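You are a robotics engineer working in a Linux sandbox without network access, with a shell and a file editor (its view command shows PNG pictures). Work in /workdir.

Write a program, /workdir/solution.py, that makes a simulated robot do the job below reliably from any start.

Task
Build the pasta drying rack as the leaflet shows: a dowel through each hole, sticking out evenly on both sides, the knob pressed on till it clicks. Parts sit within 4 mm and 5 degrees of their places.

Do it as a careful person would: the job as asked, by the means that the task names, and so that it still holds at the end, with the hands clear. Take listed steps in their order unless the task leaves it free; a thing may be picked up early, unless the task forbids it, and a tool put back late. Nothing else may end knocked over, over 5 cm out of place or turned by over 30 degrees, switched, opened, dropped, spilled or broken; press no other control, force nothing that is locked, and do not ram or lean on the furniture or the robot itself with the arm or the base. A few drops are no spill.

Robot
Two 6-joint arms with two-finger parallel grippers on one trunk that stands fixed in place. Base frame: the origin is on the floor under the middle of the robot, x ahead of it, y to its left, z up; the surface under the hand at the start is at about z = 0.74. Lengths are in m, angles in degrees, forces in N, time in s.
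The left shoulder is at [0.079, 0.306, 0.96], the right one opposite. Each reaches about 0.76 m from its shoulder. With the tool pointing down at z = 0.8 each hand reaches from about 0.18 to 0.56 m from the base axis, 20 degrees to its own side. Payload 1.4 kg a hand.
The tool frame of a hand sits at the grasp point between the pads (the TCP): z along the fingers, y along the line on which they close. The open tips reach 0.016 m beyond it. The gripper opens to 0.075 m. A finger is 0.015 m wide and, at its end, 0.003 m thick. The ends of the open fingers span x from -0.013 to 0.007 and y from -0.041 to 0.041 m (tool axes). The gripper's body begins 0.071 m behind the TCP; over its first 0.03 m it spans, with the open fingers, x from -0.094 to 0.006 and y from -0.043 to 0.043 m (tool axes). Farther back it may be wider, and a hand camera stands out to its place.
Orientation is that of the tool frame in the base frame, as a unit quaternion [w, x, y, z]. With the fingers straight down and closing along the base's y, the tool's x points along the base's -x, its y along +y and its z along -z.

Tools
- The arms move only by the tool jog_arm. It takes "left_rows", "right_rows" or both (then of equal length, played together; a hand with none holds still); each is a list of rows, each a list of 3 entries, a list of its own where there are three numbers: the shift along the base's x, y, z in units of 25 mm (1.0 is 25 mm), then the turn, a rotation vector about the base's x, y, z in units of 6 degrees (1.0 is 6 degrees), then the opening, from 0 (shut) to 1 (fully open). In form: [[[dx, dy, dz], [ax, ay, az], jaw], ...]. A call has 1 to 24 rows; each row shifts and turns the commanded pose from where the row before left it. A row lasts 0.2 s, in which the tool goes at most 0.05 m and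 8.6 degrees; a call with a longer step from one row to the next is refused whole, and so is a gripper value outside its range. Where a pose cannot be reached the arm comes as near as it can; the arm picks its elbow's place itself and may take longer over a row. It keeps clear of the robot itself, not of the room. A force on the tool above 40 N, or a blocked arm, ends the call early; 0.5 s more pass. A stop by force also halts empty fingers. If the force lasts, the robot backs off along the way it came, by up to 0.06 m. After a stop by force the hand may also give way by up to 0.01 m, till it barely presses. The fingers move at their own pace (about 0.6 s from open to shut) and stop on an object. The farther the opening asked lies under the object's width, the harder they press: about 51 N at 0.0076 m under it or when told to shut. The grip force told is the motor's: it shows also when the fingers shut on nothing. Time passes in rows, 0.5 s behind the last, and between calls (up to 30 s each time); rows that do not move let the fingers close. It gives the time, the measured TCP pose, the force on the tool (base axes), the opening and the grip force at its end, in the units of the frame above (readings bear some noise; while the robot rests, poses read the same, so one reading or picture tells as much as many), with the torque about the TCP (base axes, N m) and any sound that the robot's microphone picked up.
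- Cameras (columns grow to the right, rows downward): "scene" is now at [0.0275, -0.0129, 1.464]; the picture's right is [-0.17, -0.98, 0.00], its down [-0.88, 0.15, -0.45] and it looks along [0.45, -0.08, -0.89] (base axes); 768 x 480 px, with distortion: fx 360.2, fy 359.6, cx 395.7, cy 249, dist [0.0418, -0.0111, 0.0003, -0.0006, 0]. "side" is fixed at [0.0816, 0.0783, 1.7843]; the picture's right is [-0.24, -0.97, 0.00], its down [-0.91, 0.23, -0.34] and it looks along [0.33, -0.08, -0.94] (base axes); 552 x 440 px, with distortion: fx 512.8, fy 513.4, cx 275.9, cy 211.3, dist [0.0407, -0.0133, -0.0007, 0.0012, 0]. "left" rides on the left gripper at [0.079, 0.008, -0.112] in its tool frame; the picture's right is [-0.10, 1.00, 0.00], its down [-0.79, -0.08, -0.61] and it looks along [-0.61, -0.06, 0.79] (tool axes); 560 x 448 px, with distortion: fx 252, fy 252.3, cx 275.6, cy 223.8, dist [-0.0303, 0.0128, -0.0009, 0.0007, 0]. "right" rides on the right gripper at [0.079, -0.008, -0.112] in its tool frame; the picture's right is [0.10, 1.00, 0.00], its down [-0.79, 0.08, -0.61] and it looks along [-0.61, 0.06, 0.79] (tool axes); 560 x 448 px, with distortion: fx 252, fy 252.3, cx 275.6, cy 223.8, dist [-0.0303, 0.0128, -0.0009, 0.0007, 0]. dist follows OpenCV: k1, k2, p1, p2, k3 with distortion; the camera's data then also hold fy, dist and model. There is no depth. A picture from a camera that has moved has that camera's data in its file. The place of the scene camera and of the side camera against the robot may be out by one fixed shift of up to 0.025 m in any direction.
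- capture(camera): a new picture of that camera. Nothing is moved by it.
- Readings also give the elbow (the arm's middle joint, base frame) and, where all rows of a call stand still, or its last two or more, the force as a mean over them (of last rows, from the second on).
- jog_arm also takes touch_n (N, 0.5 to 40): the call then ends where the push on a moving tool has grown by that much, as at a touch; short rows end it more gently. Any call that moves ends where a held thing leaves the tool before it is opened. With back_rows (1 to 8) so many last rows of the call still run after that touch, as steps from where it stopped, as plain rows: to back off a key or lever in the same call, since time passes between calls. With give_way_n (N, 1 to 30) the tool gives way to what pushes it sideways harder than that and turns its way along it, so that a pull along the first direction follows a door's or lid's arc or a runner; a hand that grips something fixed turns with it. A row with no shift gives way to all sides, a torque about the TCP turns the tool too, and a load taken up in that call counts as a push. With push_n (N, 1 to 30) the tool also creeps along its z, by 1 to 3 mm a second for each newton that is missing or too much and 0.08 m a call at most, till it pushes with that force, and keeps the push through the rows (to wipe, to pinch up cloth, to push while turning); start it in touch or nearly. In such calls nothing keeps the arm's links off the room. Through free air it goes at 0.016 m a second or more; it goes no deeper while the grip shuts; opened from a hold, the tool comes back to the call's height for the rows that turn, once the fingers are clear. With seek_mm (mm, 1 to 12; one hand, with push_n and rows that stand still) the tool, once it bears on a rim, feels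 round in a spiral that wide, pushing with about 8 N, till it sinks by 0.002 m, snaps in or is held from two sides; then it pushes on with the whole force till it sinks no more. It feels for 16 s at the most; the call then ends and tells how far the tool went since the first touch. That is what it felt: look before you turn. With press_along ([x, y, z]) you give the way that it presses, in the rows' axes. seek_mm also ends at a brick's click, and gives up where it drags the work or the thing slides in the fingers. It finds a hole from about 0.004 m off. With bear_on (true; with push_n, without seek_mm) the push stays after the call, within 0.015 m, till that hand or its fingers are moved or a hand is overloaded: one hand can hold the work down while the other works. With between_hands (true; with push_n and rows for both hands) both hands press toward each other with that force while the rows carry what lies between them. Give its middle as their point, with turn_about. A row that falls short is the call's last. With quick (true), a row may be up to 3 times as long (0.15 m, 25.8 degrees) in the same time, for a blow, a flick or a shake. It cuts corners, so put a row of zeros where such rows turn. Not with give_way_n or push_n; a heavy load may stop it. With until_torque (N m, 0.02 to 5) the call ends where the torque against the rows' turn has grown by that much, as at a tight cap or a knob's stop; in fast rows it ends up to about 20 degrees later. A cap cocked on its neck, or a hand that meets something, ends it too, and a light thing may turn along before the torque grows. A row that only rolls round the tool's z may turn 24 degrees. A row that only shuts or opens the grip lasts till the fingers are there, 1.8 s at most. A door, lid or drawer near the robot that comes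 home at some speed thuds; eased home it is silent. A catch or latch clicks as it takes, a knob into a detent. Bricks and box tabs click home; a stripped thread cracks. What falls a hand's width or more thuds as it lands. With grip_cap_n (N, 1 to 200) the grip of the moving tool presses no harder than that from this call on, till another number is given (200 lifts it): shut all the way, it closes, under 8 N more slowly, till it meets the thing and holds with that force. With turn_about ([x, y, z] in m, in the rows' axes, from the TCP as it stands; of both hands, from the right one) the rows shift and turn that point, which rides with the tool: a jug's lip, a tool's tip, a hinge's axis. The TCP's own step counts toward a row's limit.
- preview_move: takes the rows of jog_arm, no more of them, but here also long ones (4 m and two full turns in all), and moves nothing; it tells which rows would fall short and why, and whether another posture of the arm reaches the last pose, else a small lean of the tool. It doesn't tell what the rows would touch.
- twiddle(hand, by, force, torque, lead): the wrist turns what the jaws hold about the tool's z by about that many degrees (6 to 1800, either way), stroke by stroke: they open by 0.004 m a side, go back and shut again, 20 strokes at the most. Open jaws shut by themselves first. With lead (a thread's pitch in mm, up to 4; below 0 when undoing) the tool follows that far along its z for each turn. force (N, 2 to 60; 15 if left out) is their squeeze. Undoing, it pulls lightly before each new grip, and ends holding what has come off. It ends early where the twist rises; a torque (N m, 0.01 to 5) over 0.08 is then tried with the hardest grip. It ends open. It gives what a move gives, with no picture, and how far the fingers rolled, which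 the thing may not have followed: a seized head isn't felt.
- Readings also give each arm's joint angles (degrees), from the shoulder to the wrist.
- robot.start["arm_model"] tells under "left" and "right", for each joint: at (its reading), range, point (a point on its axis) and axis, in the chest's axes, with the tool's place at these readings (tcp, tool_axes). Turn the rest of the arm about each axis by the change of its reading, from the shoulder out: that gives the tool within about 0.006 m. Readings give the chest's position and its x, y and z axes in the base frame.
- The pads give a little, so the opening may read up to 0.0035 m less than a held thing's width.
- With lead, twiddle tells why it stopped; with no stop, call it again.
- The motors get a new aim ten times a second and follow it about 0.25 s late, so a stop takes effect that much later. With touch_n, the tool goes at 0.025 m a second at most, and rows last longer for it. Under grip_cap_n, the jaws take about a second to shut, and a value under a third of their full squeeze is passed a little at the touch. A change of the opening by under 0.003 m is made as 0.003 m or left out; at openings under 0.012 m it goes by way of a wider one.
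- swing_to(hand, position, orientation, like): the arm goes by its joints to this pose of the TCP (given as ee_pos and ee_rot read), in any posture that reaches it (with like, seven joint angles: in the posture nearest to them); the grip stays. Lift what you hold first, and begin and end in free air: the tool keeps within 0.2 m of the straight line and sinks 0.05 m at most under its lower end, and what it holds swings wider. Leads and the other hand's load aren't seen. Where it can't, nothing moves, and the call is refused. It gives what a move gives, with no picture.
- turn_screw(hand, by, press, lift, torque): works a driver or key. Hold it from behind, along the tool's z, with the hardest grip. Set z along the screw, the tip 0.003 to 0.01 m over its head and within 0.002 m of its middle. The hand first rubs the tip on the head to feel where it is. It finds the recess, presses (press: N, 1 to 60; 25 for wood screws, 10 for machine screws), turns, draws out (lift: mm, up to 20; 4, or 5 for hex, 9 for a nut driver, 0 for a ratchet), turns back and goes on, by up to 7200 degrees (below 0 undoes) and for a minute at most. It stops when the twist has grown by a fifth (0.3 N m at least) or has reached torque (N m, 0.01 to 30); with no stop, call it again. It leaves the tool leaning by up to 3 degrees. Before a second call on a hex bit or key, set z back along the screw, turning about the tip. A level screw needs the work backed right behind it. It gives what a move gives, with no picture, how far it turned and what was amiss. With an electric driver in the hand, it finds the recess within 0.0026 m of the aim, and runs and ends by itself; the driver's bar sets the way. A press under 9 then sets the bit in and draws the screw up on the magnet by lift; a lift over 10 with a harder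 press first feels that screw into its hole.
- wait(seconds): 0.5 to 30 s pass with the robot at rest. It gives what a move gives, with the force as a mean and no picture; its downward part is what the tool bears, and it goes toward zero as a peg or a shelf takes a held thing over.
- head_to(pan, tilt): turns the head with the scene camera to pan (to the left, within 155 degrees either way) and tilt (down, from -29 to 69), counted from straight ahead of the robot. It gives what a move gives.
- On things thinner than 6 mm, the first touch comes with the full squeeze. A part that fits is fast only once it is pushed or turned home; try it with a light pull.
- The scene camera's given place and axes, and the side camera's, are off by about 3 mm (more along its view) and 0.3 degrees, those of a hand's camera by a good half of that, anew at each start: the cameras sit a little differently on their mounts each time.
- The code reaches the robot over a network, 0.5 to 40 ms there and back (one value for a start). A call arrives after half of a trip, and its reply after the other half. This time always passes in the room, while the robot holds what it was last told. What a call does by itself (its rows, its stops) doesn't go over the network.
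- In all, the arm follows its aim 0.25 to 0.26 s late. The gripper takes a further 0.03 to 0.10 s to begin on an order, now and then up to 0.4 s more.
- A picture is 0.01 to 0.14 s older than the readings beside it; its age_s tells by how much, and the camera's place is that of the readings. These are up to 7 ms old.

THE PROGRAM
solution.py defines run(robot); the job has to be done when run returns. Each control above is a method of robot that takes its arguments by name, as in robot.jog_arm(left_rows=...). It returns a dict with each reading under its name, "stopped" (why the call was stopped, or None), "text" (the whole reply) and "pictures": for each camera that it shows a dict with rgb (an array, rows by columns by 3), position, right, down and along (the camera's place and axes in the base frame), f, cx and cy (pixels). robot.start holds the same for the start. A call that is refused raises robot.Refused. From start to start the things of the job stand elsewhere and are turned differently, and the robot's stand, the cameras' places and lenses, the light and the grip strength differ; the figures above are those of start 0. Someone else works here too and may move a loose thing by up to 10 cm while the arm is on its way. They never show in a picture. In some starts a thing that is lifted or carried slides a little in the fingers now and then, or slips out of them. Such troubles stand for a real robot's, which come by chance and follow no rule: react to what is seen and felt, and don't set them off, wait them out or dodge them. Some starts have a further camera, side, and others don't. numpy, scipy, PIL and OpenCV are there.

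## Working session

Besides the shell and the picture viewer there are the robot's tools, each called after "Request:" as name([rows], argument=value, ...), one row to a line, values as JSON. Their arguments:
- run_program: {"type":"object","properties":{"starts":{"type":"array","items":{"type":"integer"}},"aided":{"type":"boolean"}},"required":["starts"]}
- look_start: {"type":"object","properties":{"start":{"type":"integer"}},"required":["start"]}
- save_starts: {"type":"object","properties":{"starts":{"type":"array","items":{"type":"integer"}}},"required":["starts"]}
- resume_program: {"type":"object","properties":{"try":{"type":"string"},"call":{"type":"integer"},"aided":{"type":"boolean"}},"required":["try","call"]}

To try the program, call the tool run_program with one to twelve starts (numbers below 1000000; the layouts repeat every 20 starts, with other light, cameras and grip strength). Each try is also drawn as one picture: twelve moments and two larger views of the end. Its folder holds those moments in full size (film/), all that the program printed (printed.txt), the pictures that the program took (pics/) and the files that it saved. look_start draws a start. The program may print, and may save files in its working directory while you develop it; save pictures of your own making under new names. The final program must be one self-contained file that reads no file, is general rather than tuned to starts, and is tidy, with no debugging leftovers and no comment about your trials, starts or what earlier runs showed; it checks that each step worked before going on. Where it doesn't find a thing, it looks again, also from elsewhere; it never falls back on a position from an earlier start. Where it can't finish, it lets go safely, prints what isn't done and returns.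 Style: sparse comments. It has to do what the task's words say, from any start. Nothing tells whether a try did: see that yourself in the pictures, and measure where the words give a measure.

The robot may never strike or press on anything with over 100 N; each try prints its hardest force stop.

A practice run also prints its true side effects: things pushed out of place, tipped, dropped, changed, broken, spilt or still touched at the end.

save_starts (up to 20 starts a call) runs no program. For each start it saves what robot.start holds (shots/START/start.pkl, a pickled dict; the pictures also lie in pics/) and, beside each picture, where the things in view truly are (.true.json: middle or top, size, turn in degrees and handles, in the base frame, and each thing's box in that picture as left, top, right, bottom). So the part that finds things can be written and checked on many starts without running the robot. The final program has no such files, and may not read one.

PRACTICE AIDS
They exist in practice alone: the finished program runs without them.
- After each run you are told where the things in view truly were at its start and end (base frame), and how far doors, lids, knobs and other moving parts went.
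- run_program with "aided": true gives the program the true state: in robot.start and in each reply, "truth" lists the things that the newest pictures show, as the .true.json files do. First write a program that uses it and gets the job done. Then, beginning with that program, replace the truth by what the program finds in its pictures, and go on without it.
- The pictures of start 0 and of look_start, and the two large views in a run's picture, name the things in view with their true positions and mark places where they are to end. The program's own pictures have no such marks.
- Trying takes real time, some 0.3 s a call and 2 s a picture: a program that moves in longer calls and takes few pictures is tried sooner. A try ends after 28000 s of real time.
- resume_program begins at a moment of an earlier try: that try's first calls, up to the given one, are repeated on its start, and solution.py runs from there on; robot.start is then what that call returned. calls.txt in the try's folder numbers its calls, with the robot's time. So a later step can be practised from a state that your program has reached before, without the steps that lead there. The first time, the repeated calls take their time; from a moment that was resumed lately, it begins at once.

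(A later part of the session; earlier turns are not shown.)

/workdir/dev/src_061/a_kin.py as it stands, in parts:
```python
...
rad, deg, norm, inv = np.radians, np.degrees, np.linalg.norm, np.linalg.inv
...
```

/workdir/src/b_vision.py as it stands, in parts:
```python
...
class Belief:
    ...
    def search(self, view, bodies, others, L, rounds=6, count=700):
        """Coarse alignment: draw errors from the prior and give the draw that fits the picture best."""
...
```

```bash
cd /workdir; ls runs | tail -50 | tr '\n' ' '; cat dev/hook.py; cat dev/slip.py
```

```text
054_start38 054_start39 055_start22 056_start22 057_start11 057_start13 057_start15 057_start22 057_start23 057_start25 057_start26 057_start27 057_start28 058_start13 058_start22 059_start10 059_start11 059_start14 059_start15 059_start16 059_start23 059_start25 059_start26 059_start27 059_start28 060_start40 061_start41 061_start42 061_start43 061_start44 061_start45 061_start46 061_start47 061_start48 061_start49 062_start20 062_start23 062_start29 062_start36 063_start23 064_start70 064_start71 064_start72 064_start73 064_start74 064_start75 064_start76 064_start77 064_start78 064_start79 

# ---- dev hook
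import pickle, glob, time, traceback
np.set_printoptions(precision=2, suppress=True, linewidth=170)
class G: slide = []; fits = 0; rec = []; over = True; track = False; known = []; aided = True; trace = False; n = 0; step = 0; t = 0; truth = []; calls = 0; skip = 0; stop = 999; save = True; verbose = True
def d6(d): return np.r_[d[:3] * 1e3, deg(d[3:])].round(1)
def overlay(v, scale=1.5):
    im = cv2.resize(np.clip(v.rgb, 0, 255).astype(np.uint8), None, fx=scale, fy=scale, interpolation=cv2.INTER_CUBIC)
    for b, o in v.found.items():
        uv = v.project(apply(b.world, o.points))
        for u, h, c in zip(uv, o.hit, o.covered):
            x, y = np.round((u + .5) * scale - .5).astype(int); im[max(y, 0):y + 2, max(x, 0):x + 2] = (0, 255, 0) if h else (0, 120, 255) if c else (255, 0, 255)
    return im
def support(views, body):
    outlines = [v.found[body] for v in views if body in getattr(v, 'found', {})]
    return sum(o.weight @ o.hit for o in outlines), sum(o.weight @ ~o.covered for o in outlines)
_measure, _fit = Outline.measure, Belief.fit
def _m(self, reach): _measure(self, reach); self.view.found[self.body] = self
def _f(self, views, *a, **k):
    for v in views: v.found = {}
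    G.fits += 1
    return _fit(self, views, *a, **k)
Outline.measure, Belief.fit = _m, _f
def nm(rig, b): return HANDLING[b.shape].name[0] + (str(rig.dowels.index(b)) if b in rig.dowels else '')
def log(*a): print('%6.1f' % G.t, *a, flush=True)
STD = ('stops so far', 'time', 'left_', 'right_', 'chest', 'head pan', 'left joints allow', 'right joints allow')
def wrap_method(cls, name):
    def deco(f):
        old = getattr(cls, name)
        setattr(cls, name, lambda self, *a, **k: f(old, self, *a, **k))
    return deco
@wrap_method(Rig, 'call')
def _(old, self, name, **kw):
    r = old(self, name, **kw); G.t = r['time']; G.calls += 1; G.last = r
    odd = [l for l in r['text'].split('\n') if l and not l.startswith(STD)]
    if odd or r['stopped']: log('   !!', [l[:150] for l in odd] or r['stopped'])
    for side in ('left', 'right'):
        if norm(r[side + '_wrist_force']) > 27 and side + '_rows' in kw: log('   force', side, r[side + '_wrist_force'], [f.name for f in traceback.extract_stack() if f.name not in ('_', 'play', 'shift', 'line')][-3:])
    if G.track and name == 'jog_arm':
        G.calls += 1; c = self.robot.capture(camera='scene'); track(self, c.get('truth', []), ' '.join(f.name for f in traceback.extract_stack() if f.name not in ('_', '<lambda>', 'logged', '<module>'))[-60:])
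    return r
@wrap_method(Arm, 'reaches')
def _(old, self, aims):
    G.calls += 1; r = old(self, aims)
    if not r: log('   preview says no', self.side)
    return r
@wrap_method(Rig, 'picture')
def _(old, self, arm=None):
    cap = self.robot.capture
    class R:
        def capture(s, **k):
            r = cap(**k); G.truth = r.get('truth', []); return r
    robot, self.robot = self.robot, R()
    try: v = old(self, arm)
    finally: self.robot = robot
    track(self, G.truth, f'pic {G.n}')
    if G.trace: log('     ', G.n, true_state(G.truth))
    G.calls += 1; v.call = G.calls; v.gain = self.gains[arm.side if arm else 'scene']; v.n = G.n; G.n += 1; v.name = arm.side if arm else 'scene'; v.truth = G.truth
    return v
def track(rig, truth, where):
    for o in truth:
        c = np.array(o['centre']) * 1e3
        if c[2] > 775 and o['name'] != 'leaflet' or not any(w in o['name'] for w in ('rack foot', 'rack post', 'dowel', 'knob', 'leaflet')) or c[1] > 550: continue
        same = [k for k in G.known if k[0] == o['name']]
        k = min(same, key=lambda k: norm(k[1] - c)) if same else None
        many = o['name'] in ('long dowel', 'short peppermint stick') or o['name'] == 'dowel rest' and (k is None or norm(k[1] - c) > 250)
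        if k is None or many and norm(k[1] - c) > 3:
            G.known.append([o['name'], c, o['yaw']])
            if G.t > G.t0 + 15 and k is not None: log('   TRUTH new', o['name'], c, o['yaw'], '@', where)
        elif norm(k[1] - c) > 3 or abs((k[2] - o['yaw'] + 90) % 180 - 90) > 2.5 and 'knob' not in o['name']:
            log('   TRUTH moved', o['name'], k[1], k[2], '->', c, o['yaw'], '@', where); k[1:] = c, o['yaw']
def dump(v):
    if G.save: cv2.imwrite(f'o{v.n:03d}_{v.name}.jpg', overlay(v)[..., ::-1])
@wrap_method(Rig, 'observe')
def _(old, self, views, bodies, *more):
    before = {b: b.world for b in bodies}; held = {b: b.T for b in bodies if b.parent in [a.hand for a in self.arms]}
    G.fits = 0; r = old(self, views, bodies, *more); fits = G.fits
    if fits > 1 and any(b in self.things for b in bodies):
        with self.belief.supposing(): self.belief.fit(views, [b for b in bodies if b in self.things], self.things, (1.5,))
    for v in views: dump(v)
    errors(self, views, [b for b in bodies if b not in r])
    who = {a.hand: a.side for a in self.arms}; who.update({self.foot: 'f', self.post: 'p', None: None})
    G.rec.append(dict(t=G.t, step=G.step, views=[(v.call, v.name, v.n, v.eye.world, v.beads.astype(np.float32), v.gain, v.truth) for v in views],
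                      things={nm(self, b): (b.world, who[b.parent]) for b in self.things}, hands={a.side: a.T for a in self.arms},
                      bodies=[nm(self, b) for b in bodies if b not in r], where=[f.name for f in traceback.extract_stack() if f.name not in ('_', '<lambda>')][-2:]))
    for b, T in held.items():
        d = gap(inv(T), inv(b.T)); d = gap(b.T @ inv(T), np.eye(4))
        if norm(d[:3]) > .0035 or norm(d[3:]) > rad(2.2): log('   inhand', *[v.n for v in views], nm(self, b), d6(d))
    big = any(norm(gap(b.world, before[b])[:3]) > 0.004 for b in bodies if b is self.foot or b.rides_on(self.foot))
    if G.verbose or r or big and G.step > 6:
        log('  see', f'x{fits}', ' '.join(f'{v.n}{v.name[0]}' for v in views), ' '.join('%s %.0f/%.0f' % (nm(self, b), *support(views, b)) for b in bodies if support(views, b)[1] > 0),
            '| moved', d6(gap(bodies[0].world, before[bodies[0]])) if bodies else '', 'ASTRAY ' + ' '.join(nm(self, b) for b in r) if r else '')
    return r
@wrap_method(Rig, 'find')
def _(old, self, view):
    old(self, view); self.belief.save()
    with self.belief.supposing(): self.belief.fit([view], self.things, self.things) if self.things else 0; dump(view)
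    log('  find', view.n, 'missing', [nm(self, b) for b in self.missing])
@wrap_method(Job, 'pick')
def _(old, self, plan):
    g = np.argmin(abs(HANDLING[plan.body.shape].grasps - plan.grasp).sum((1, 2)))
    log(' pick', nm(self, plan.body), plan.arm.side, 'grasp', g, 'comfort %.0f' % plan.comfort, plan.body.place * 1e3)
    old(self, plan); log(' held width %.4f' % plan.arm.width)
@wrap_method(Job, 'put_down')
def _(old, self, arm, place):
    b = arm.load; log(' put', nm(self, b), place[:3, 3] * 1e3); old(self, arm, place); log(' put off', d6(gap(b.world, place)))
@wrap_method(Job, 'enter')
def _(old, self, plan, host, sights):
    log(' enter', nm(self, plan.body), plan.arm.side, 'comfort %.0f' % plan.comfort, 'way', (host.world @ plan.seat)[:3, :3] @ HANDLING[plan.body.shape].way)
    r = old(self, plan, host, sights); log(' entered', d6(gap(plan.body.world, host.world @ plan.seat))); return r
@wrap_method(Job, 'steer')
def _(old, self, arm, k, w, short, dip):
    x = self.holes[k].world[:3, 0]
    if short < norm(self.offset(k)) - 1e-6: G.slide.append('%.0f(%.1f/%.1f)' % (1e3 * norm(self.offset(k)), -deg(x[2] * np.sign(x @ w)), deg(self.post.world[:3, 2] @ w)))
    return old(self, arm, k, w, short, dip)
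@wrap_method(Arm, 'twist')
def _(old, self, move):
    getattr(G, 'slide', []).append('TW' if norm(move) else 'JAM'); G.twists = getattr(G, 'twists', 0) + 1
    if traceback.extract_stack()[-3].name != 'slide': log('   twist', move * 1e3)
    return old(self, move)
@wrap_method(Job, 'slide')
def _(old, self, arm, k):
    G.slide = []; f = self.foot.world
    try: old(self, arm, k)
    finally: log(' slide', *G.slide, 'foot', d6(gap(self.foot.world, f))[[0, 1, 5]])
@wrap_method(Job, 'regrip')
def _(old, self, k):
    log(' REGRIP', self.offset(k) * 1e3); return old(self, k)
_overshoot = overshoot
def overshoot(views, body, others):
    d = _overshoot(views, body, others)
    if d: log('   slid', *[v.n for v in views], HANDLING[body.shape].name, '%.0f' % (d * 1e3))
    return d if G.over or body.parent is None and abs(d) > 0.007 else 0
def errors(rig, views, bodies):
    truth = {(o['name'], *o['centre']): o for v in views for o in v.truth}.values(); out = []
    def err(b):
        c = apply(b.world, {FOOT: .015 * Z, POST: .141 * Z}.get(b.shape, 0 * Z))
        t = [np.array(o['centre']) for o in truth if o['name'] == {FOOT: 'rack foot', POST: 'rack post', KNOB: 'red knob', DOWEL: 'long dowel'}[b.shape]]
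        return min((c - p for p in t), key=norm) if t else None
    for b in bodies:
        if b not in rig.things or b.parent is None and len(bodies) > 3 or err(b) is None: continue
        e = err(b); ref = rig.foot if b is rig.post else rig.post
        if ref in bodies and ref is not b and b is not rig.foot and err(ref) is not None: e = e - err(ref); lim = .0032
        else: lim = .006
        if norm(e) > lim: out.append('%s %s' % (nm(rig, b), (e @ b.world[:3, :3] * 1e3).round(0)))
    if out: log('   ERR', *[v.n for v in views], *out)
def true_state(truth):
    post = [o for o in truth if o['name'] == 'rack post']
    if not post: return ''
    c = np.array(post[0]['centre']); out = []
    for o in sorted((o for o in truth if o['name'] == 'long dowel' and o['centre'][2] > .8), key=lambda o: o['centre'][2]):
        d = np.array(o['centre']) - c; a = rad(o['yaw']); w = np.array([np.cos(a), np.sin(a), 0]); w *= np.sign(w[0])
        out.append('%d:%.1f' % (round((o['centre'][2] - .832) / .024), 1e3 * d @ w))
    return 'TRUE post %s ' % (c * 1e3) + ' '.join(out)
class Pk(pickle.Pickler):
    def persistent_id(self, o):
        for n in ('FOOT', 'POST', 'DOWEL', 'KNOB'):
            if o is globals()[n]: return n
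        if isinstance(o, type) and globals().get(o.__name__) is o: return o.__name__
        if o is self.robot: return 'robot'
class Up(pickle.Unpickler):
    def persistent_load(self, n): return self.robot if n == 'robot' else globals()[n]
class Stop(Exception): pass
@wrap_method(Job, 'attempt')
def _(old, self, step, *a):
    G.step += 1
    if G.step <= G.skip: return
    def logged(*a):
        try: return step(*a)
        except Trouble as e: log('TROUBLE', str(e)[:70], '@', [f'{f.name}:{f.lineno}' for f in traceback.extract_tb(e.__traceback__) if f.name not in ('_', '<lambda>', 'logged')]); raise
    log('STEP', G.step, step.__name__, *a)
    r = old(self, logged, *a)
    if G.aided and G.step > 7: G.calls += 1; log('  ', true_state(self.robot.capture(camera='scene').get('truth', [])), '| est', *['%.1f' % (-1e3 * norm(self.offset(k)) * np.sign(self.offset(k)[0])) for k in range(8) if self.holes[k]])
    with open(f'ck{G.step}.pkl', 'wb') as f: p = Pk(f); p.robot = self.robot; p.dump((self, G.n, G.calls, G.t))
    log('checkpoint', G.step, 'call', G.calls, 'cpu %.0f' % time.process_time())
    if G.step >= G.stop: raise Stop
    return r
def run(robot):
    if G.skip:
        u = Up(open(glob.glob(f'/workdir/runs/{G.run}*/ck{G.skip}.pkl')[0], 'rb')); u.robot = robot; job, G.n, G.calls, G.t = u.load()
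    else: job = Job(robot)
    G.t0 = G.t
    try: job.build()
    except Trouble as trouble: job.give_up(trouble)
    except Stop: pass
    finally: pickle.dump(G.rec, open('rec.pkl', 'wb'))
# keep the tool's reply short: the log goes to a file
_logf = open('log.txt', 'w')
def log(*a): print('%6.1f' % G.t, *a, file=_logf, flush=True)
G.armed = None; G.rng = np.random.default_rng(int(time.time() * 1e3) % 2 ** 32); G.p = dict(foot=0.15, post=0.3, dowel=0.1, knob=0.7); G.slipped = []
@wrap_method(Job, 'pick')
def _(old, self, plan):
    name = HANDLING[plan.body.shape].name
    G.armed = plan.body if G.rng.uniform() < G.p[name] and plan.body not in G.slipped else None
    G.z0, G.h = plan.body.place[2], G.rng.uniform(0.015, 0.075)
    old(self, plan)
@wrap_method(Arm, 'play')
def _(old, self, aims, rest=2):
    aims = list(aims); body = self.load
    if body is not None and body is G.armed and aims:
        up = [k for k, a in enumerate(aims) if (a @ inv(self.aim) @ body.world)[2, 3] - G.z0 > (0.035 if body.shape is KNOB else G.h)]
        if up:
            G.armed = None; G.slipped.append(body); k = up[0]
            old(self, aims[:k + 1], 0); more = aims[k + 1:k + 3]
            if body.shape is KNOB:
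                a = G.rng.uniform(0, 2 * np.pi, 40); d = np.c_[np.zeros((40, 3)), np.cos(a), np.sin(a), 0 * a] * rad(38)
                ok = self.comfort(np.stack([nudge(self.T, d / 2), nudge(self.T, d)], 1), self.obstacles(beads=self.other.bulk()), 0.045) > 3
                if ok.any(): self.shift(d[ok][0]); more = []
            log('INJECT slip', nm(self.rig, body), body.place * 1e3)
            self.jaw = self.width + 0.008; old(self, more, 2)
            self.jaw = 0; old(self, [], 3); old(self, [], 3)
            log('INJECT failed'); return
    return old(self, aims, rest)
@wrap_method(Job, 'knob_lie')
def _(old, self):
    r = old(self); log(' LIE', 'up' if r == 0 else (r - 1) * 10, self.knob.place * 1e3, [(o['tilt'], o['yaw']) for o in G.truth if o['name'] == 'red knob']); return r
```

```bash
cd /workdir; grep -H "TRUTH" runs/0[3-6]*/log.txt 2>/dev/null | python -c "
import sys,re,numpy as np
for l in sys.stdin:
    m=re.search(r'moved (.*?) \[(.*?)\] (\S+) -> \[(.*?)\] (\S+)',l)
    if m:
        a=np.array(m[2].split(),float);b=np.array(m[4].split(),float)
        if np.linalg.norm(a-b)>20 and m[1] not in('rack foot',): print(l.strip()[5:170])
" | grep -v "064_\|062_\|063_" | head -40; echo; grep -H "TROUBLE" runs/05[3-9]*/log.txt | cut -c6-150 | head -40
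```

```text
033_start1/log.txt: 113.9    TRUTH moved red knob [ 249. -128.  756.] -98.0 -> [225. -68. 756.] 35.0 @ pic 16
033_start4/log.txt: 179.2    TRUTH moved red knob [ 222. -118.  756.] 59.0 -> [238.  95. 756.] 44.0 @ pic 35
033_start5/log.txt: 115.5    TRUTH moved red knob [ 269. -143.  756.] 103.0 -> [ 301. -259.  756.] 27.0 @ pic 16
033_start6/log.txt: 110.7    TRUTH moved red knob [ 259. -117.  756.] 31.0 -> [ 462. -256.  756.] 16.0 @ pic 16
033_start6/log.txt:1137.4    TRUTH moved leaflet [ 633. -122.  873.] -90.0 -> [ 662. -130.  873.] -96.0 @ pic 287
035_start1/log.txt: 123.9    TRUTH moved red knob [ 249. -128.  756.] -98.0 -> [226. -65. 756.] 35.0 @ pic 16
035_start3/log.txt: 197.7    TRUTH moved red knob [459. -69. 756.] -160.0 -> [443.  58. 756.] -130.0 @ pic 38
035_start5/log.txt: 124.5    TRUTH moved red knob [ 269. -143.  756.] 103.0 -> [ 296. -258.  756.] -17.0 @ pic 16
035_start6/log.txt: 118.8    TRUTH moved red knob [ 259. -117.  756.] 31.0 -> [ 460. -264.  756.] 16.0 @ pic 16
035_start8/log.txt: 124.3    TRUTH moved red knob [336. -35. 756.] 110.0 -> [255. -41. 756.] -131.0 @ pic 16
035_start8/log.txt: 156.5    TRUTH moved rack post [390. 114. 754.] -88.0 -> [327. 126. 754.] -88.0 @ pic 24
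037_start29/log.txt: 117.2    TRUTH moved rack post [493. 107. 754.] -95.0 -> [438. 114. 754.] -94.0 @ pic 16
037_start29/log.txt: 484.3    TRUTH moved dowel rest [ 478. -273.  748.] -95.0 -> [ 484. -303.  748.] -112.0 @ pic 130
037_start29/log.txt:1112.8    TRUTH moved red knob [361.  -4. 756.] -156.0 -> [423. -57. 756.] -127.0 @ pic 289
037_start30/log.txt: 114.5    TRUTH moved rack post [487.  31. 754.] -91.0 -> [430.  32. 754.] -91.0 @ pic 16
037_start30/log.txt: 268.4    TRUTH moved red knob [ 581. -126.  756.] -94.0 -> [ 620. -249.  756.] -167.0 @ pic 50
037_start31/log.txt: 190.4    TRUTH moved red knob [ 446. -279.  756.] 130.0 -> [ 426. -294.  756.] 115.0 @ pic 36
037_start34/log.txt: 199.9    TRUTH moved red knob [233.   0. 756.] -2.0 -> [238.  30. 756.] -47.0 @ pic 37
037_start35/log.txt: 210.2    TRUTH moved red knob [533. -48. 756.] 91.0 -> [501.  87. 756.] 30.0 @ pic 37
037_start36/log.txt: 200.3    TRUTH moved red knob [ 246. -215.  756.] 169.0 -> [ 252. -260.  756.] 169.0 @ pic 41
038_start32/log.txt: 521.8    TRUTH moved dowel rest [ 397. -234.  748.] -91.0 -> [ 358. -266.  748.] -89.0 @ pic 123
054_start21/log.txt: 123.5    TRUTH moved red knob [ 249. -128.  756.] -98.0 -> [ 225. -146.  756.] -99.0 @ pic 16
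054_start21/log.txt: 233.9    TRUTH moved red knob [ 225. -146.  756.] -99.0 -> [264.  34. 756.] -39.0 @ pic 43
054_start22/log.txt: 119.1    TRUTH moved red knob [ 396. -230.  756.] 64.0 -> [ 438. -147.  756.] 80.0 @ pic 16
054_start24/log.txt: 193.4    TRUTH moved red knob [ 222. -118.  756.] 59.0 -> [238.  94. 756.] 73.0 @ pic 38
054_start29/log.txt: 118.6    TRUTH moved rack post [493. 107. 754.] -95.0 -> [436. 114. 754.] -95.0 @ pic 16
054_start39/log.txt: 199.7    TRUTH moved red knob [ 431. -122.  756.] -34.0 -> [430.  53. 756.] -168.0 @ pic 38
057_start22/log.txt: 119.8    TRUTH moved red knob [ 396. -230.  756.] 64.0 -> [ 439. -147.  756.] 80.0 @ pic 16
057_start25/log.txt: 131.7    TRUTH moved red knob [ 269. -143.  756.] 103.0 -> [ 301. -260.  756.] 58.0 @ pic 16
057_start26/log.txt: 123.5    TRUTH moved red knob [ 259. -117.  756.] 31.0 -> [ 462. -255.  756.] 31.0 @ pic 16
057_start28/log.txt: 128.1    TRUTH moved red knob [336. -35. 756.] 110.0 -> [255. -38. 756.] 64.0 @ pic 16
058_start13/log.txt: 130.6    TRUTH moved red knob [355. -59. 756.] 93.0 -> [ 361. -159.  756.] 33.0 @ pic 16
058_start22/log.txt: 115.1    TRUTH moved red knob [ 396. -230.  756.] 64.0 -> [ 439. -146.  756.] 80.0 @ pic 16
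059_start10/log.txt: 111.3    TRUTH moved rack post [487.  31. 754.] -91.0 -> [430.  32. 754.] -90.0 @ pic 16
059_start10/log.txt: 230.8    TRUTH moved red knob [ 581. -126.  756.] -94.0 -> [ 563. -248.  756.] -93.0 @ pic 44
059_start10/log.txt: 356.9    TRUTH moved red knob [ 563. -248.  756.] -93.0 -> [ 532. -250.  756.] -78.0 @ pic 83
059_start11/log.txt: 195.9    TRUTH moved red knob [ 446. -279.  756.] 130.0 -> [ 445. -306.  756.] 100.0 @ pic 37
059_start14/log.txt: 220.3    TRUTH moved red knob [233.   0. 756.] -2.0 -> [240.  42. 756.] -32.0 @ pic 49
059_start15/log.txt: 216.0    TRUTH moved red knob [533. -47. 756.] 91.0 -> [ 473. -152.  756.] 2.0 @ pic 36
059_start16/log.txt: 205.5    TRUTH moved red knob [ 246. -215.  756.] 169.0 -> [ 251. -258.  756.] 20.0 @ pic 39

054_start20/log.txt: 901.2 TROUBLE the dowel is not where it was @ ['even_out:1827', 'thread:1813', 'regrip:1757', 'grasp:1447', 'confirm:1427']
054_start20/log.txt: 989.1 TROUBLE the left hand missed the dowel @ ['even_out:1827', 'thread:1813', 'regrip:1757', 'grasp:1454']
054_start20/log.txt:1064.8 TROUBLE the dowel is not where it was @ ['even_out:1827', 'thread:1813', 'regrip:1757', 'grasp:1447', 'confirm:1427']
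054_start22/log.txt: 808.8 TROUBLE dowel 7 sticks in its hole @ ['thread:1807', 'centre:1787', 'slide:1743']
054_start22/log.txt:1614.5 TROUBLE the dowel is not where it was @ ['even_out:1827', 'thread:1813', 'centre:1799', 'measure:1764', 'confirm:1427'
054_start24/log.txt:1000.6 TROUBLE the knob would not go in @ ['press_knob:1835', 'enter:1614']
054_start32/log.txt: 964.1 TROUBLE dowel 7 is not in the middle @ ['even_out:1827', 'thread:1814']
054_start37/log.txt: 100.5 TROUBLE the foot is not where it was @ ['place_foot:1664', 'move:1625', 'fetch:1520', 'pick:1469', 'grasp:1447', 'conf
054_start39/log.txt: 220.8 TROUBLE the dowel slipped out of the left hand @ ['thread:1804', 'fetch:1520', 'pick:1471', 'back_off:1014', 'shift:89
059_start11/log.txt: 560.1 TROUBLE the dowel slipped out of the right hand @ ['thread:1861', 'enter:1644', 'go:1030', 'play:921', 'feel:1165']
059_start14/log.txt: 937.8 TROUBLE the knob is not where it was @ ['press_knob:1892', 'enter:1648', 'stir_in:1640', 'confirm:1460']
059_start16/log.txt: 807.7 TROUBLE the right arm was stopped: out of reach @ ['even_out:1884', 'thread:1869', 'regrip:1806', 'grasp:1484', 'settl
059_start16/log.txt:1018.2 TROUBLE the right arm was stopped: out of reach @ ['even_out:1884', 'thread:1869', 'regrip:1806', 'grasp:1484', 'settl
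059_start23/log.txt: 906.4 TROUBLE the knob is not where it was @ ['press_knob:1892', 'enter:1648', 'stir_in:1640', 'confirm:1460']
059_start28/log.txt: 916.2 TROUBLE there is no free way for the left arm @ ['even_out:1884', 'thread:1866', 'measure_row:1829', 'park:1036', 'go:
```

```bash
cd /workdir; ls runs/061_start46; cat runs/061_start46/printed.txt; ls runs/061_start46/pics | head -3;  ls runs/061_start46/pics | wc -l; du -sh runs; df -h /workdir | tail -1
```

```text
calls.txt
film
film.png
pics
printed.txt
solution.py
Trying again because the foot is not where it was.
000_left.json
000_left.png
000_right.json
550
11G	runs
/dev/vda        252G   13G   69G  16% /
```

```bash
cd /workdir; grep -H "TRUTH moved rack foot" runs/0[3-6]*/log.txt | cut -c6-150 | awk 'NR<=400' | python -c "
import sys,re,numpy as np
for l in sys.stdin:
    m=re.search(r'moved (.*?) \[(.*?)\] (\S+) -> \[(.*?)\] (\S+)',l)
    if m:
        a=np.array(m[2].split(),float);b=np.array(m[4].split(),float)
        if np.linalg.norm(a-b)>20 and ('037_' in l or '054_' in l): print(l.strip()[:170])
" | head -40; sed -n 1,25p runs/054_start37/log.txt | cut -c1-200; grep -l "TROUBLE the .* is not where it was @ \['\(place_foot\|set_post\|draw_post\)" runs/*/log.txt
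```

```text
037_start29/log.txt: 270.2    TRUTH moved rack foot [555. -59. 755.] -128.0 -> [569. -43. 755.] -128.0 @ pic 74
037_start29/log.txt: 332.2    TRUTH moved rack foot [587.  12. 755.] -146.0 -> [604.  28. 755.] -149.0 @ pic 95
037_start29/log.txt: 475.0    TRUTH moved rack foot [612.  51. 755.] -158.0 -> [577.  33. 755.] -158.0 @ pic 129
037_start29/log.txt: 484.3    TRUTH moved rack foot [577.  33. 755.] -158.0 -> [ 643. -195.  755.] -177.0 @ pic 130
037_start29/log.txt: 488.3    TRUTH moved rack foot [ 643. -195.  755.] -177.0 -> [ 647. -215.  760.] 175.0 @ pic 132
037_start30/log.txt: 148.1    TRUTH moved rack foot [ 456. -109.  755.] -94.0 -> [ 438. -120.  755.] -136.0 @ pic 23
037_start31/log.txt: 118.5    TRUTH moved rack foot [ 305. -154.  755.] 22.0 -> [ 346. -170.  755.] 45.0 @ pic 16
037_start32/log.txt:  97.2    TRUTH moved rack foot [462.  44. 755.] 157.0 -> [473. -52. 755.] 158.0 @ pic 10
037_start32/log.txt: 141.0    TRUTH moved rack foot [473. -52. 755.] 158.0 -> [444.  23. 755.] -135.0 @ pic 18
037_start32/log.txt: 579.0    TRUTH moved rack foot [499. 151. 755.] -130.0 -> [514. 167. 755.] -130.0 @ pic 142
037_start32/log.txt: 585.1    TRUTH moved rack foot [501. 155. 755.] -130.0 -> [516. 173. 755.] -130.0 @ pic 144
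037_start32/log.txt: 591.0    TRUTH moved rack foot [504. 160. 755.] -130.0 -> [519. 175. 755.] -130.0 @ pic 146
037_start32/log.txt: 597.1    TRUTH moved rack foot [506. 162. 755.] -130.0 -> [521. 179. 755.] -130.0 @ pic 148
037_start32/log.txt: 603.6    TRUTH moved rack foot [508. 166. 755.] -130.0 -> [522. 182. 755.] -130.0 @ pic 150
037_start32/log.txt: 606.0    TRUTH moved rack foot [522. 182. 755.] -130.0 -> [537. 204. 755.] -130.0 @ pic 151
037_start32/log.txt: 612.0    TRUTH moved rack foot [523. 190. 755.] -130.0 -> [538. 206. 755.] -130.0 @ pic 153
037_start32/log.txt: 622.8    TRUTH moved rack foot [526. 192. 755.] -130.0 -> [499. 162. 755.] -131.0 @ pic 155
037_start32/log.txt: 647.9    TRUTH moved rack foot [487. 148. 755.] -130.0 -> [452. 104. 755.] -128.0 @ pic 159
037_start32/log.txt: 666.6    TRUTH moved rack foot [450. 101. 755.] -128.0 -> [418.  46. 755.] -127.0 @ pic 161
037_start33/log.txt: 152.5    TRUTH moved rack foot [447. -19. 755.] -90.0 -> [491. -34. 755.] -136.0 @ pic 19
037_start34/log.txt: 122.7    TRUTH moved rack foot [375. -60. 755.] 166.0 -> [303. -84. 755.] -135.0 @ pic 16
037_start35/log.txt: 128.7    TRUTH moved rack foot [399. -17. 755.] -85.0 -> [408. -36. 755.] -135.0 @ pic 16
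054_start20/log.txt: 135.8    TRUTH moved rack foot [ 379. -183.  755.] -179.0 -> [ 419. -154.  755.] -135.0 @ pic 16
054_start21/log.txt: 151.9    TRUTH moved rack foot [404. -90. 755.] -105.0 -> [345. -90. 755.] -134.0 @ pic 23
054_start22/log.txt: 141.6    TRUTH moved rack foot [ 260. -149.  755.] -175.0 -> [ 302. -181.  755.] 135.0 @ pic 23
054_start22/log.txt: 821.3    TRUTH moved rack foot [ 269. -143.  755.] 131.0 -> [ 243. -135.  755.] 120.0 @ pic 225
054_start24/log.txt: 117.4    TRUTH moved rack foot [353.  -6. 755.] -102.0 -> [314. -28. 755.] -137.0 @ pic 16
054_start32/log.txt: 117.0    TRUTH moved rack foot [462.  44. 755.] 157.0 -> [487.  44. 755.] -135.0 @ pic 16
054_start37/log.txt: 100.5    TRUTH moved rack foot [498. -33. 755.] -9.0 -> [475. -88. 755.] -11.0 @ pic 10
054_start37/log.txt: 137.6    TRUTH moved rack foot [475. -88. 755.] -11.0 -> [481. -49. 755.] 45.0 @ pic 18
054_start38/log.txt: 123.2    TRUTH moved rack foot [486.  -9. 755.] -74.0 -> [474. -26. 755.] -136.0 @ pic 16
054_start39/log.txt: 114.8    TRUTH moved rack foot [278. -66. 755.] -80.0 -> [316. -82. 755.] -134.0 @ pic 16
   0.0 STEP 1 get_ready
   7.5 checkpoint 1 call 6 cpu 1
   7.5 STEP 2 survey
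   7.5   find 0 missing []
   7.5 checkpoint 2 call 7 cpu 19
   7.5 STEP 3 calibrate
  32.3    TRUTH new dowel rest [ 465. -248.  748.] -99.0 @ pic 1
  82.1 checkpoint 3 call 38 cpu 24
  82.1 STEP 4 furnish
  89.4 checkpoint 4 call 42 cpu 26
  89.4 STEP 5 draw_post_near
  89.4 checkpoint 5 call 42 cpu 26
  89.4 STEP 6 place_foot
  89.4  pick f right grasp 9 comfort 20 [493.77 -35.93 740.41]
 100.5    TRUTH moved rack foot [498. -33. 755.] -9.0 -> [475. -88. 755.] -11.0 @ pic 10
 100.5   see x4 10r f 12/72 | moved [0. 0. 0. 0. 0. 0.] ASTRAY f
 100.5 TROUBLE the foot is not where it was @ ['place_foot:1664', 'move:1625', 'fetch:1520', 'pick:1469', 'grasp:1447', 'confirm:1427']
 108.3   find 11 missing []
 108.3  pick f right grasp 4 comfort 20 [470.2  -90.29 740.02]
 127.3  held width 0.0554
 127.3  put f [475.96 -52.42 740.  ]
 137.6    TRUTH moved rack foot [475. -88. 755.] -11.0 -> [481. -49. 755.] 45.0 @ pic 18
 137.6  put off [0.2 0.7 0.1 0.  0.  0.1]
 137.6 checkpoint 6 call 71 cpu 38
 137.6 STEP 7 set_post
runs/037_start32/log.txt
runs/054_start37/log.txt
```

```bash
cd /workdir; cat src/d_arm.py
```

```text
# ---------------------------------------------------------------- arms

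OPENING = 0.075
PARKED = rad([-50, -10, 115, 60, 90, 0])
LEVERS = np.array([0.45, 0.45, 0.4, 0.25, 0.2, 0.15])
STIFFNESS = np.array([330, 330, 450, 13, 13, 13])
FINGER = np.array([[-0.003, 0.002, 0.006, 0.009], [-0.006, 0.002, -0.008, 0.012], [-0.014, 0.004, -0.026, 0.017],
                   [-0.012, 0.010, -0.048, 0.018], [-0.04, 0.008, -0.05, 0.018], [-0.012, 0.014, -0.068, 0.02],
                   [-0.046, 0.014, -0.068, 0.02], [-0.078, 0.012, -0.068, 0.02]])
FINGERTIPS = [0, 1, len(FINGER), len(FINGER) + 1]
PALM = np.array([[x, y, -0.082, 0.022] for x in (-0.015, -0.073) for y in (-0.033, 0, 0.033)]
                + [[-0.044, 0, z, 0.034] for z in (-0.11, -0.145, -0.185)])
STALK = np.array([[x, 0, -0.125, 0.011] for x in (0.0, 0.02, 0.04, 0.06)] + [[0.085, 0, -0.12, 0.022]])
LINKS = [(4, 4, 0, 0.042), (3, 3, 0, 0.045), (2, 2, 0, 0.065), (1, 2, 0.7, 0.05),
         (2, 3, 0.25, 0.048), (2, 3, 0.5, 0.048), (2, 3, 0.75, 0.048)]
SHOULDER = [(0, 0, 0, 0.052), (1, 1, 0, 0.05), (1, 2, 0.17, 0.045), (1, 2, 0.35, 0.045)]
UPPER_ARM = [(1, 2, s, 0.055) for s in np.arange(0, 1, 0.125)]


class Trouble(Exception):
    pass


class Slipped(Trouble):
    pass


def travel(a, b):
    return norm((a - b) * LEVERS, axis=-1)


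def hand_beads(width):
    finger = FINGER + [0, width / 2, 0, 0]
    return np.vstack([finger, finger * [1, -1, 1, 1], PALM])


def carried(T, beads):
    P = apply(T, beads[:, :3])
    return np.concatenate([P, np.broadcast_to(beads[:, 3:], P.shape[:-1] + (1,))], -1)


def strung(P, links):
    """Spheres between the joints' points."""
    return np.stack([np.insert(P[..., a, :] * (1 - s) + P[..., b, :] * s, 3, r, -1) for a, b, s, r in links], -2)


def headroom(beads):
    """Height above whatever may lie on the table."""
    return (beads[..., 2] - beads[..., 3]).min(-1) - TABLE - 0.03


class Obstacles:
    """The solids of some bodies, and spheres."""

    def __init__(self, bodies, beads=()):
        solids = [(b.world, *s) for b in bodies for s in b.shape.solids]
        back = inv([T @ shift((lo + hi) / 2) for T, lo, hi, _ in solids]).astype(np.float32)
        self.R, self.p = back[:, :3, :3].transpose(2, 1, 0).reshape(3, -1), back[:, :3, 3].T
        self.half = np.array([(hi - lo) / 2 for _, lo, hi, _ in solids], np.float32).T
        self.radius, self.beads = np.array([s[3] for s in solids], np.float32), np.array(beads, np.float32)

    def distance(self, beads):
        P = beads[..., :3].reshape(-1, 3).astype(np.float32)
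        d = abs((P @ self.R).reshape(len(P), *self.p.shape) + self.p) - self.half
        out = np.maximum(d, 0)
        d = (np.sqrt((out * out).sum(1)) + np.minimum(d.max(1), 0) - self.radius).min(1)
        if len(self.beads):
            c = self.beads[:, :3]
            apart = np.sqrt(np.maximum((P * P).sum(1)[:, None] - 2 * P @ c.T + (c * c).sum(1), 0))
            d = np.minimum(d, (apart - self.beads[:, 3]).min(1) - 0.012)
        return (d.reshape(beads.shape[:-1]) - beads[..., 3]).min(-1)


class Arm:
    def __init__(self, rig, side, reply):
        self.rig, self.side, belief = rig, side, rig.belief
        self.chain = Chain(reply['arm_model'][side], reply['chest position'])
        self.flange = belief.forget(Flange(self.chain), np.diag(rad([0.9, 0.9, 0.9, 2.0, 2.0, 2.0]) ** 2))
        self.hand = belief.forget(Body(np.eye(4), self.flange), spread(0.9, 0.2))
        self.told = None
        self.read(reply)
        self.mount = inv(self.told) @ camera_pose(reply['pictures'][side])
        self.eye = belief.forget(Body(self.mount.copy(), self.hand), spread(1.5, 0.2))
        self.aim, self.jaw, self.balks = self.told, self.width, []

    def read(self, reply):
        w, *v = reply[self.side + '_ee_rot']
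        self.width = reply[self.side + '_width']
        self.update(pose(Rotation.from_quat([*v, w]).as_matrix(), reply[self.side + '_ee_pos']))

    def update(self, told):
        """Play and sag are learnt from pictures, but hold only near where they were seen."""
        if self.told is not None:
            d = gap(told, self.told)
            way = norm(d[:3]) + 0.2 * norm(d[3:])
            keep = np.exp(-way / 0.12) * (1 - 0.05 * ramp(way, 0.0005, 0.002))
            self.hand.T = nudge(np.eye(4), keep * gap(self.hand.T, np.eye(4)))
            self.rig.belief.fade(self.hand, keep, (1 - keep ** 2) * spread(0.9, 0.2))
        self.told = told
        self.flange.q = self.chain.inverse(told)
        self.flange.step(0.0)

    @property
    def T(self):
        return self.hand.world

    @property
    def q(self):
        return self.flange.q

    @property
    def other(self):
        return self.rig.arms[self is self.rig.arms[0]]

    @property
    def load(self):
        return next((b for b in self.rig.parts if b.parent is self.hand), None)

    def joints(self, T):
        """The joint readings at which the hand truly has this pose."""
        return self.chain.inverse(T @ inv(self.hand.T)) - self.flange.offsets

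    def error(self, T):
        return gap(self.chain.forward(self.joints(T))[0], self.told)

    def beads(self, q, width=None, loaded=True):
        """Spheres that fill the arm and what it holds."""
        T, P, _ = self.chain.forward(q + self.flange.offsets)
        own = [hand_beads(self.width if width is None else width), STALK]
        own += [carried(inv(self.T) @ b.world, b.shape.beads) for b in self.rig.things if loaded and b.rides_on(self.hand)]
        return np.concatenate([carried(T @ self.hand.T, np.vstack(own)), strung(P, LINKS)], -2)

    def bulk(self):
        """Spheres round the whole arm as it stands, without its load."""
        P = self.chain.forward(self.q + self.flange.offsets)[1]
        return np.vstack([self.beads(self.q, loaded=False), strung(P, UPPER_ARM)])

    def tuck(self, q, width):
        """The room between the hand and the robot's own body, which the robot reckons from the readings."""
        T, P, _ = self.chain.forward(q)
        hand, shoulder = carried(T, np.vstack([hand_beads(width), STALK[-1:]])), strung(P, SHOULDER)[..., None, :]
        apart = norm(hand[..., None, :, :3] - shoulder[..., :3], axis=-1) - hand[..., None, :, 3] - shoulder[..., 3]
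        return np.minimum(apart.min((-1, -2)), self.rig.trunk.distance(hand) - 0.005)

    def obstacles(self, skip=(), beads=()):
        return Obstacles([b for b in self.rig.standing + self.rig.fixtures if b not in skip and not b.rides_on(self.hand)], beads)

    def comfort(self, T, obstacles, width, loaded=False):
        """Degrees or millimetres to spare at the worst pose of each sequence; the fingertips may go close."""
        Q = self.joints(T)
        spare = self.chain.margin(Q).min(-1) - 4
        for q in self.balks:
            spare = np.minimum(spare, 1 + 250 * travel(Q, q).min(-1))
        good = spare > 0
        if good.any():
            beads = self.beads(Q[good], width, loaded)
            beads[..., FINGERTIPS, 3] -= 0.008
            room = np.minimum(obstacles.distance(beads), 2 * self.tuck(Q[good], width))
            spare[good] = np.minimum(spare[good], 1000 * room.min(-1))
        return 30 * np.tanh(spare / 30)

    def rows(self, aims):
        steps = gap(np.array(aims), np.array([self.aim, *aims[:-1]]))
        jaw = min(self.jaw / OPENING, 1.0)
        return {self.side + '_rows': [[(d[:3] / 0.025).tolist(), (deg(d[3:]) / 6).tolist(), jaw] for d in steps]}

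    def reaches(self, aims):
        with suppress(self.rig.robot.Refused):
            return 'fall short' not in self.rig.robot.preview_move(**self.rows(aims[::-(len(aims) // 24 + 1)][::-1]))['text']

    def play(self, aims, rest=2):
        """Send the arm through these commanded poses, one row each."""
        aims = list(aims) + [[self.aim, *aims][-1]] * rest
        for k in range(0, len(aims), 24):
            reply = self.rig.call('jog_arm', **self.rows(aims[k:k + 24]))
            stopped = reply['stopped'] or 'out of reach' in reply['text'] and 'out of reach'
            self.aim = self.told if stopped else aims[k:k + 24][-1]
            self.rig.feel()
            if stopped:
                self.balks.append(self.q)
                raise Trouble(f'the {self.side} arm was stopped: {stopped}')

    def shift(self, d, pace=0.02, rest=2):
        d = np.r_[d, np.zeros(6 - len(d))]
        n = int(max(norm(d[:3]) / pace, norm(d[3:]) / min(6 * pace, rad(7)))) + 1
        self.play([nudge(self.aim, d * k / n) for k in range(1, n + 1)], rest)

    def line(self, T, pace=0.012):
        self.shift(self.error(T), pace)

    def settle(self, T, within=0.0012):
        self.line(T)
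        for _ in range(3):
            d = self.error(T)
            if norm(d[:3]) > 0.009:
                raise Trouble(f'something is in the way of the {self.side} hand')
            if norm(d[:3]) > within or norm(d[3:]) > 6 * within:
                self.shift(d, rest=1)

    def twist(self, move):
        """Shift the held dowel while rolling it to and fro, which eases it through a tight hole."""
        def rolled(part, degrees):
            return shift(np.multiply.outer(part, move)) @ self.load.world @ spin(X, degrees) @ inv(self.load.T)

        angles, cycles = np.outer([-1, 1], [7, 12, 17, 22]), int(norm(move) / 0.012) + 1
        obstacles = self.obstacles(beads=self.other.bulk())
        free = self.comfort(rolled([0, 1], angles.reshape(-1, 1)), obstacles, self.width).reshape(2, -1) > 0
        left, right = np.maximum((abs(angles) * free.cumprod(1)).max(1), 4)
        t = np.linspace(0, 1, 20 * cycles + 1)[1:]
        wave = np.interp(np.sin(2 * np.pi * cycles * t), [-1, 0, 1], [-left, 0, right])
        self.play(nudge(self.aim, self.error(rolled(t, wave))))

    def grip(self, width):
        self.jaw = width
        try:
            self.play([])
        except Slipped:
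            raise
        except Trouble:
            self.play([])

    def bear(self, force, steady):
        """Add to the force on what the hand holds, by bending the soft joints, and keep it over the steady pose."""
        q = self.chain.inverse(self.aim) + force @ self.chain.jacobian(self.q)[:3] / STIFFNESS
        drift = gap(steady, self.told) * [1, 1, 0, 1, 1, 1]
        self.shift(gap(self.chain.forward(q)[0], self.aim) + 0.6 * drift, 0.004, 1)

    def route(self, goal, clearance):
        """Joint-space waypoints to the goal that keep clear of everything, or None."""
        obstacles, ends = self.obstacles(beads=self.other.bulk()), np.array([self.q, goal])

        def room(Q):
            width = max(self.width, self.jaw)
            beads = self.beads(Q, width)
            return np.stack([obstacles.distance(beads), headroom(beads), self.tuck(Q, width) + 0.005], -1)

        def clear(Q):
            need = np.minimum(clearance, (at_ends - 0.002 + 0.12 * travel(Q[:, None], ends)[..., None]).min(1))
            return (room(Q) >= need).all(1)

        def free(a, b):
            return clear(np.linspace(a, b, int(travel(a, b) / 0.012) + 2)).all()

        at_ends = room(ends)
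        if at_ends[1, 0] < min(at_ends[0, 0], -0.01) or self.chain.margin(goal) < 1:
            return None
        if free(*ends):
            return [goal]
        rng, first, last = self.rig.rng, [], []
        for scatter in (0.25, 0.5):
            T = self.chain.forward(ends)[0][rng.integers(2, size=300)]
            away = rng.normal(size=(300, 3)) * 0.15 * scatter + 0.05 * Z - T[:, :3, 2] * rng.uniform(0, 0.12, (300, 1))
            vias = ends[0] + rng.uniform(size=(500, 1)) * (goal - ends[0]) + rng.normal(size=(500, 6)) * scatter
            vias = np.vstack([self.chain.inverse(shift(away) @ T), vias + rad([0, -15, -5, 0, 0, 0])])
            vias = vias[self.chain.margin(vias) > 4]
            vias = vias[clear(vias)]
            vias = vias[np.argsort(travel(vias[:, None], ends).sum(1))]
            for via in np.vstack([vias[:80], vias[80::4]]):
                a, b = free(ends[0], via), free(via, goal)
                if a and b:
                    return [via, goal]
                pairs = [(via, q) for q in last if a] + [(p, via) for p in first if b]
                for p, q in sorted(pairs, key=lambda pair: travel(*pair))[:6]:
                    if free(p, q):
                        return [p, q, goal]
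                first, last = first + [via] * int(a), last + [via] * int(b)
        return None

    def trace(self, path):
        aims, start = [], self.chain.inverse(self.aim)
        for end in path:
            n, excess = 0, 2
            while excess > 1:
                n = max(n + 1, int(n * excess))
                leg = self.chain.forward(np.linspace(start, end, n + 1))[0]
                steps = gap(leg[1:], leg[:-1])
                excess = max(norm(steps[:, :3], axis=1).max() / 0.035, norm(steps[:, 3:], axis=1).max() / rad(8))
            aims, start = aims + list(leg[1:]) + [leg[-1]], end
        return aims

    def go(self, goal):
        """Move through free air to a pose or to joint angles."""
        goal = self.joints(goal) if goal.ndim == 2 else goal
        for clearance in (0.022, 0.04, 0.011):
            path = self.route(goal, clearance)
            if path and self.reaches(aims := self.trace(path)):
                return self.play(aims)
        self.balks.append(goal)
        raise Trouble(f'there is no free way for the {self.side} arm')

    def park(self):
        if self.load is None and travel(self.q, PARKED) > 0.03:
            self.go(PARKED)

    def back_off(self):
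        """Get clear of what is near, by the straight move that leaves most room."""
        ways = unit(np.array([Z, X + 0.6 * Z, -self.T[:3, 2], Z - self.T[:3, 2]]))
        moves = ways[:, None] * np.array([0.04, 0.02])[:, None]
        T = shift(moves.reshape(-1, 1, 3) * [[0.5], [1]]) @ self.T
        obstacles = self.obstacles(beads=self.other.bulk())
        ease = self.comfort(T.reshape(-1, 1, 4, 4), obstacles, self.width, True).reshape(-1, 2).sum(1)
        self.shift(moves.reshape(-1, 3)[np.argmax(ease + 3 * np.repeat(ways[:, 2], 2))])

    def viewpoints(self, points, near, far, sweep=(), count=9000):
        """Free postures in which this hand's camera sees all the points, and the camera's places in them."""
        rng, points = self.rig.rng, np.atleast_2d(points)
        toward = unit(rng.normal(size=(count, 3)) * [1, 1, 0.7] + 0.5 * unit(points[0] - self.chain.base) - 0.7 * Z)
        side = unit(np.cross(Z, toward))
        R = np.stack([np.cross(side, toward), side, toward], -1) @ turn(Z, rng.normal(size=count) * 70)
        R = R @ turn(Y, rng.uniform(6, 50, count)) @ turn(X, rng.uniform(-25, 25, count))
        eyes = points.mean(0) - toward * rng.uniform(near, far, (count, 1))
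        T = pose(R, eyes - R @ self.eye.T[:3, 3])
        Q, C = self.joints(T), apply(inv(T @ self.eye.T), points)
        keep = (self.chain.margin(Q) > 8) & (abs(C[..., :2]) < C[..., 2:] * [0.95, 0.78]).all((1, 2))
        Q, T, eyes, other = Q[keep], T[keep], eyes[keep], self.other.bulk()
        keep = (sight(self.eye.T[:3, 3], apply(inv(T), points), hand_beads(OPENING)) > 0.003).all(1)
        keep &= (sight(eyes, points, other) > 0).all(1)
        Q, eyes = Q[keep], eyes[keep]
        beads = self.beads(Q, OPENING)
        keep = (self.obstacles(beads=np.vstack([other, *sweep])).distance(beads) > 0.025) & (headroom(beads) > 0.01)
        keep &= self.tuck(Q, OPENING) > 0.01
        if keep.sum() < 25 and count < 30000:
            return self.viewpoints(points, near, 1.1 * far, sweep, 4 * count)
        return Q[keep], eyes[keep]

    def visit(self, Q, score):
        """Go to the best of these postures that can be got to."""
        self.jaw = OPENING
        for k in np.argsort(-score)[:6]:
            try:
                self.go(Q[k])
                return k
            except Slipped:
                raise
            except Trouble:
                continue
        raise Trouble(f'the {self.side} camera has no place to look from')
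```

```bash
cd /workdir; for d in runs/054_* runs/057_* runs/059_* runs/064_*; do echo "$(basename $d): $(grep -E ' pick [fpk] | STEP 8 ' $d/log.txt | awk '/STEP 8/{exit}{printf "%s(%s,%s) ", $3, substr($4,1,1), $8}')"; done
```

```text
054_start20: f(r,20) p(l,20) 
054_start21: k(l,13) f(r,20) p(l,20) 
054_start22: k(r,13) f(r,20) p(l,8) 
054_start24: f(l,20) p(l,15) 
054_start29: p(l,9) p(l,19) 
054_start32: f(l,20) p(l,21) 
054_start37: f(r,20) f(r,20) p(l,15) 
054_start38: f(r,20) p(l,17) 
054_start39: f(r,20) p(l,12) 
057_start11: f(r,20) p(l,21) 
057_start13: f(r,20) p(l,21) 
057_start15: f(r,20) p(l,18) 
057_start22: k(r,13) f(r,20) p(l,8) 
057_start23: f(l,20) p(l,15) 
057_start25: k(r,13) f(r,20) p(l,14) 
057_start26: k(r,13) f(r,20) p(l,20) 
057_start27: f(l,20) p(l,17) 
057_start28: k(l,13) f(r,20) p(l,18) 
059_start10: p(l,8) f(r,20) p(l,17) 
059_start11: f(r,20) p(l,18) 
059_start14: f(r,20) p(l,18) 
059_start15: f(r,20) p(l,19) 
059_start16: f(r,20) p(l,15) 
059_start23: f(l,20) p(l,15) 
059_start25: k(r,13) f(r,20) p(l,14) 
059_start26: k(r,13) f(r,20) p(l,20) 
059_start27: f(l,20) p(l,17) 
059_start28: k(l,13) f(r,20) p(l,18) 
064_start70: p(l,8) f(r,20) p(l,16) 
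064_start71: f(r,20) f(r,20) p(l,18) p(r,1) 
064_start72: f(l,20) p(l,16) 
064_start73: k(l,13) f(l,20) p(l,16) 
064_start74: f(r,20) p(l,18) p(r,6) 
064_start75: f(r,20) p(l,19) 
064_start76: f(r,20) p(l,20) p(l,15) 
064_start77: f(r,20) p(l,15) 
064_start78: f(r,20) p(l,18) 
064_start79: f(r,20) p(l,11) 
```

```bash
cd /workdir; cat dev/ck.py; cat dev/an55.py; cat dev/scan.sh; cat dev/edit.py
```

```text
import glob, pickle, sys
exec(''.join(open(f).read() for f in sorted(glob.glob('/workdir/src/[a-f]_*.py'))))
np.set_printoptions(precision=2, suppress=True, linewidth=170)
class Up(pickle.Unpickler):
    def persistent_load(self, n): return None if n == 'robot' else globals()[n]
def load(run, n): return Up(open(f'/workdir/runs/{run}/ck{n}.pkl', 'rb')).load()[0]
exec(open('/workdir/dev/ck.py').read())
base = HANDLING[KNOB]
for s in (10, 11, 14, 15, 16, 23, 25, 26, 27, 28):
    job = load(f'059_start{s}', 16)
    k = job.knob; p = k.place.copy(); print(s, p.round(3), 'rack', job.foot.place.round(3))
    for name, tilts in (('now', (0, 10, 20, 25, 30, 35, 40, 45)), ('neg', (-45, -30, 0, 10, 20, 25, 30, 35, 40, 45)), ('far', (-60, -45, -30, 0, 10, 20, 25, 30, 35, 40, 45, 60))):
        HANDLING[KNOB] = base._replace(grasps=grasps_from_above([0 * X], tilts, 0.005)); out = []
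        for a in range(0, 360, 30):
            k.T = shift(p) @ spin(Z, a) @ spin(Y, 79)
            out.append(job.plan([k], None, shift(p) @ base.turns).comfort)
        print('   ', name, ' '.join('%3.0f' % c for c in out))
#!/bin/bash
for d in /workdir/runs/$1*; do echo "== $(basename $d)"; grep -h "INJECT\|LIE\|TROUBLE\|REGRIP\|JAM\|twist\|TRUTH moved\|ASTRAY\|!!\|force\|slid \|put " $d/log.txt | grep -v "put off" | cut -c1-190; grep TRUE $d/log.txt | tail -1; done
def edit(p, *pairs):
    p = '/workdir/' + p; s = open(p).read()
    for a, b in pairs:
        assert s.count(a) == 1, (a, s.count(a)); s = s.replace(a, b)
    open(p, 'w').write(s)
```

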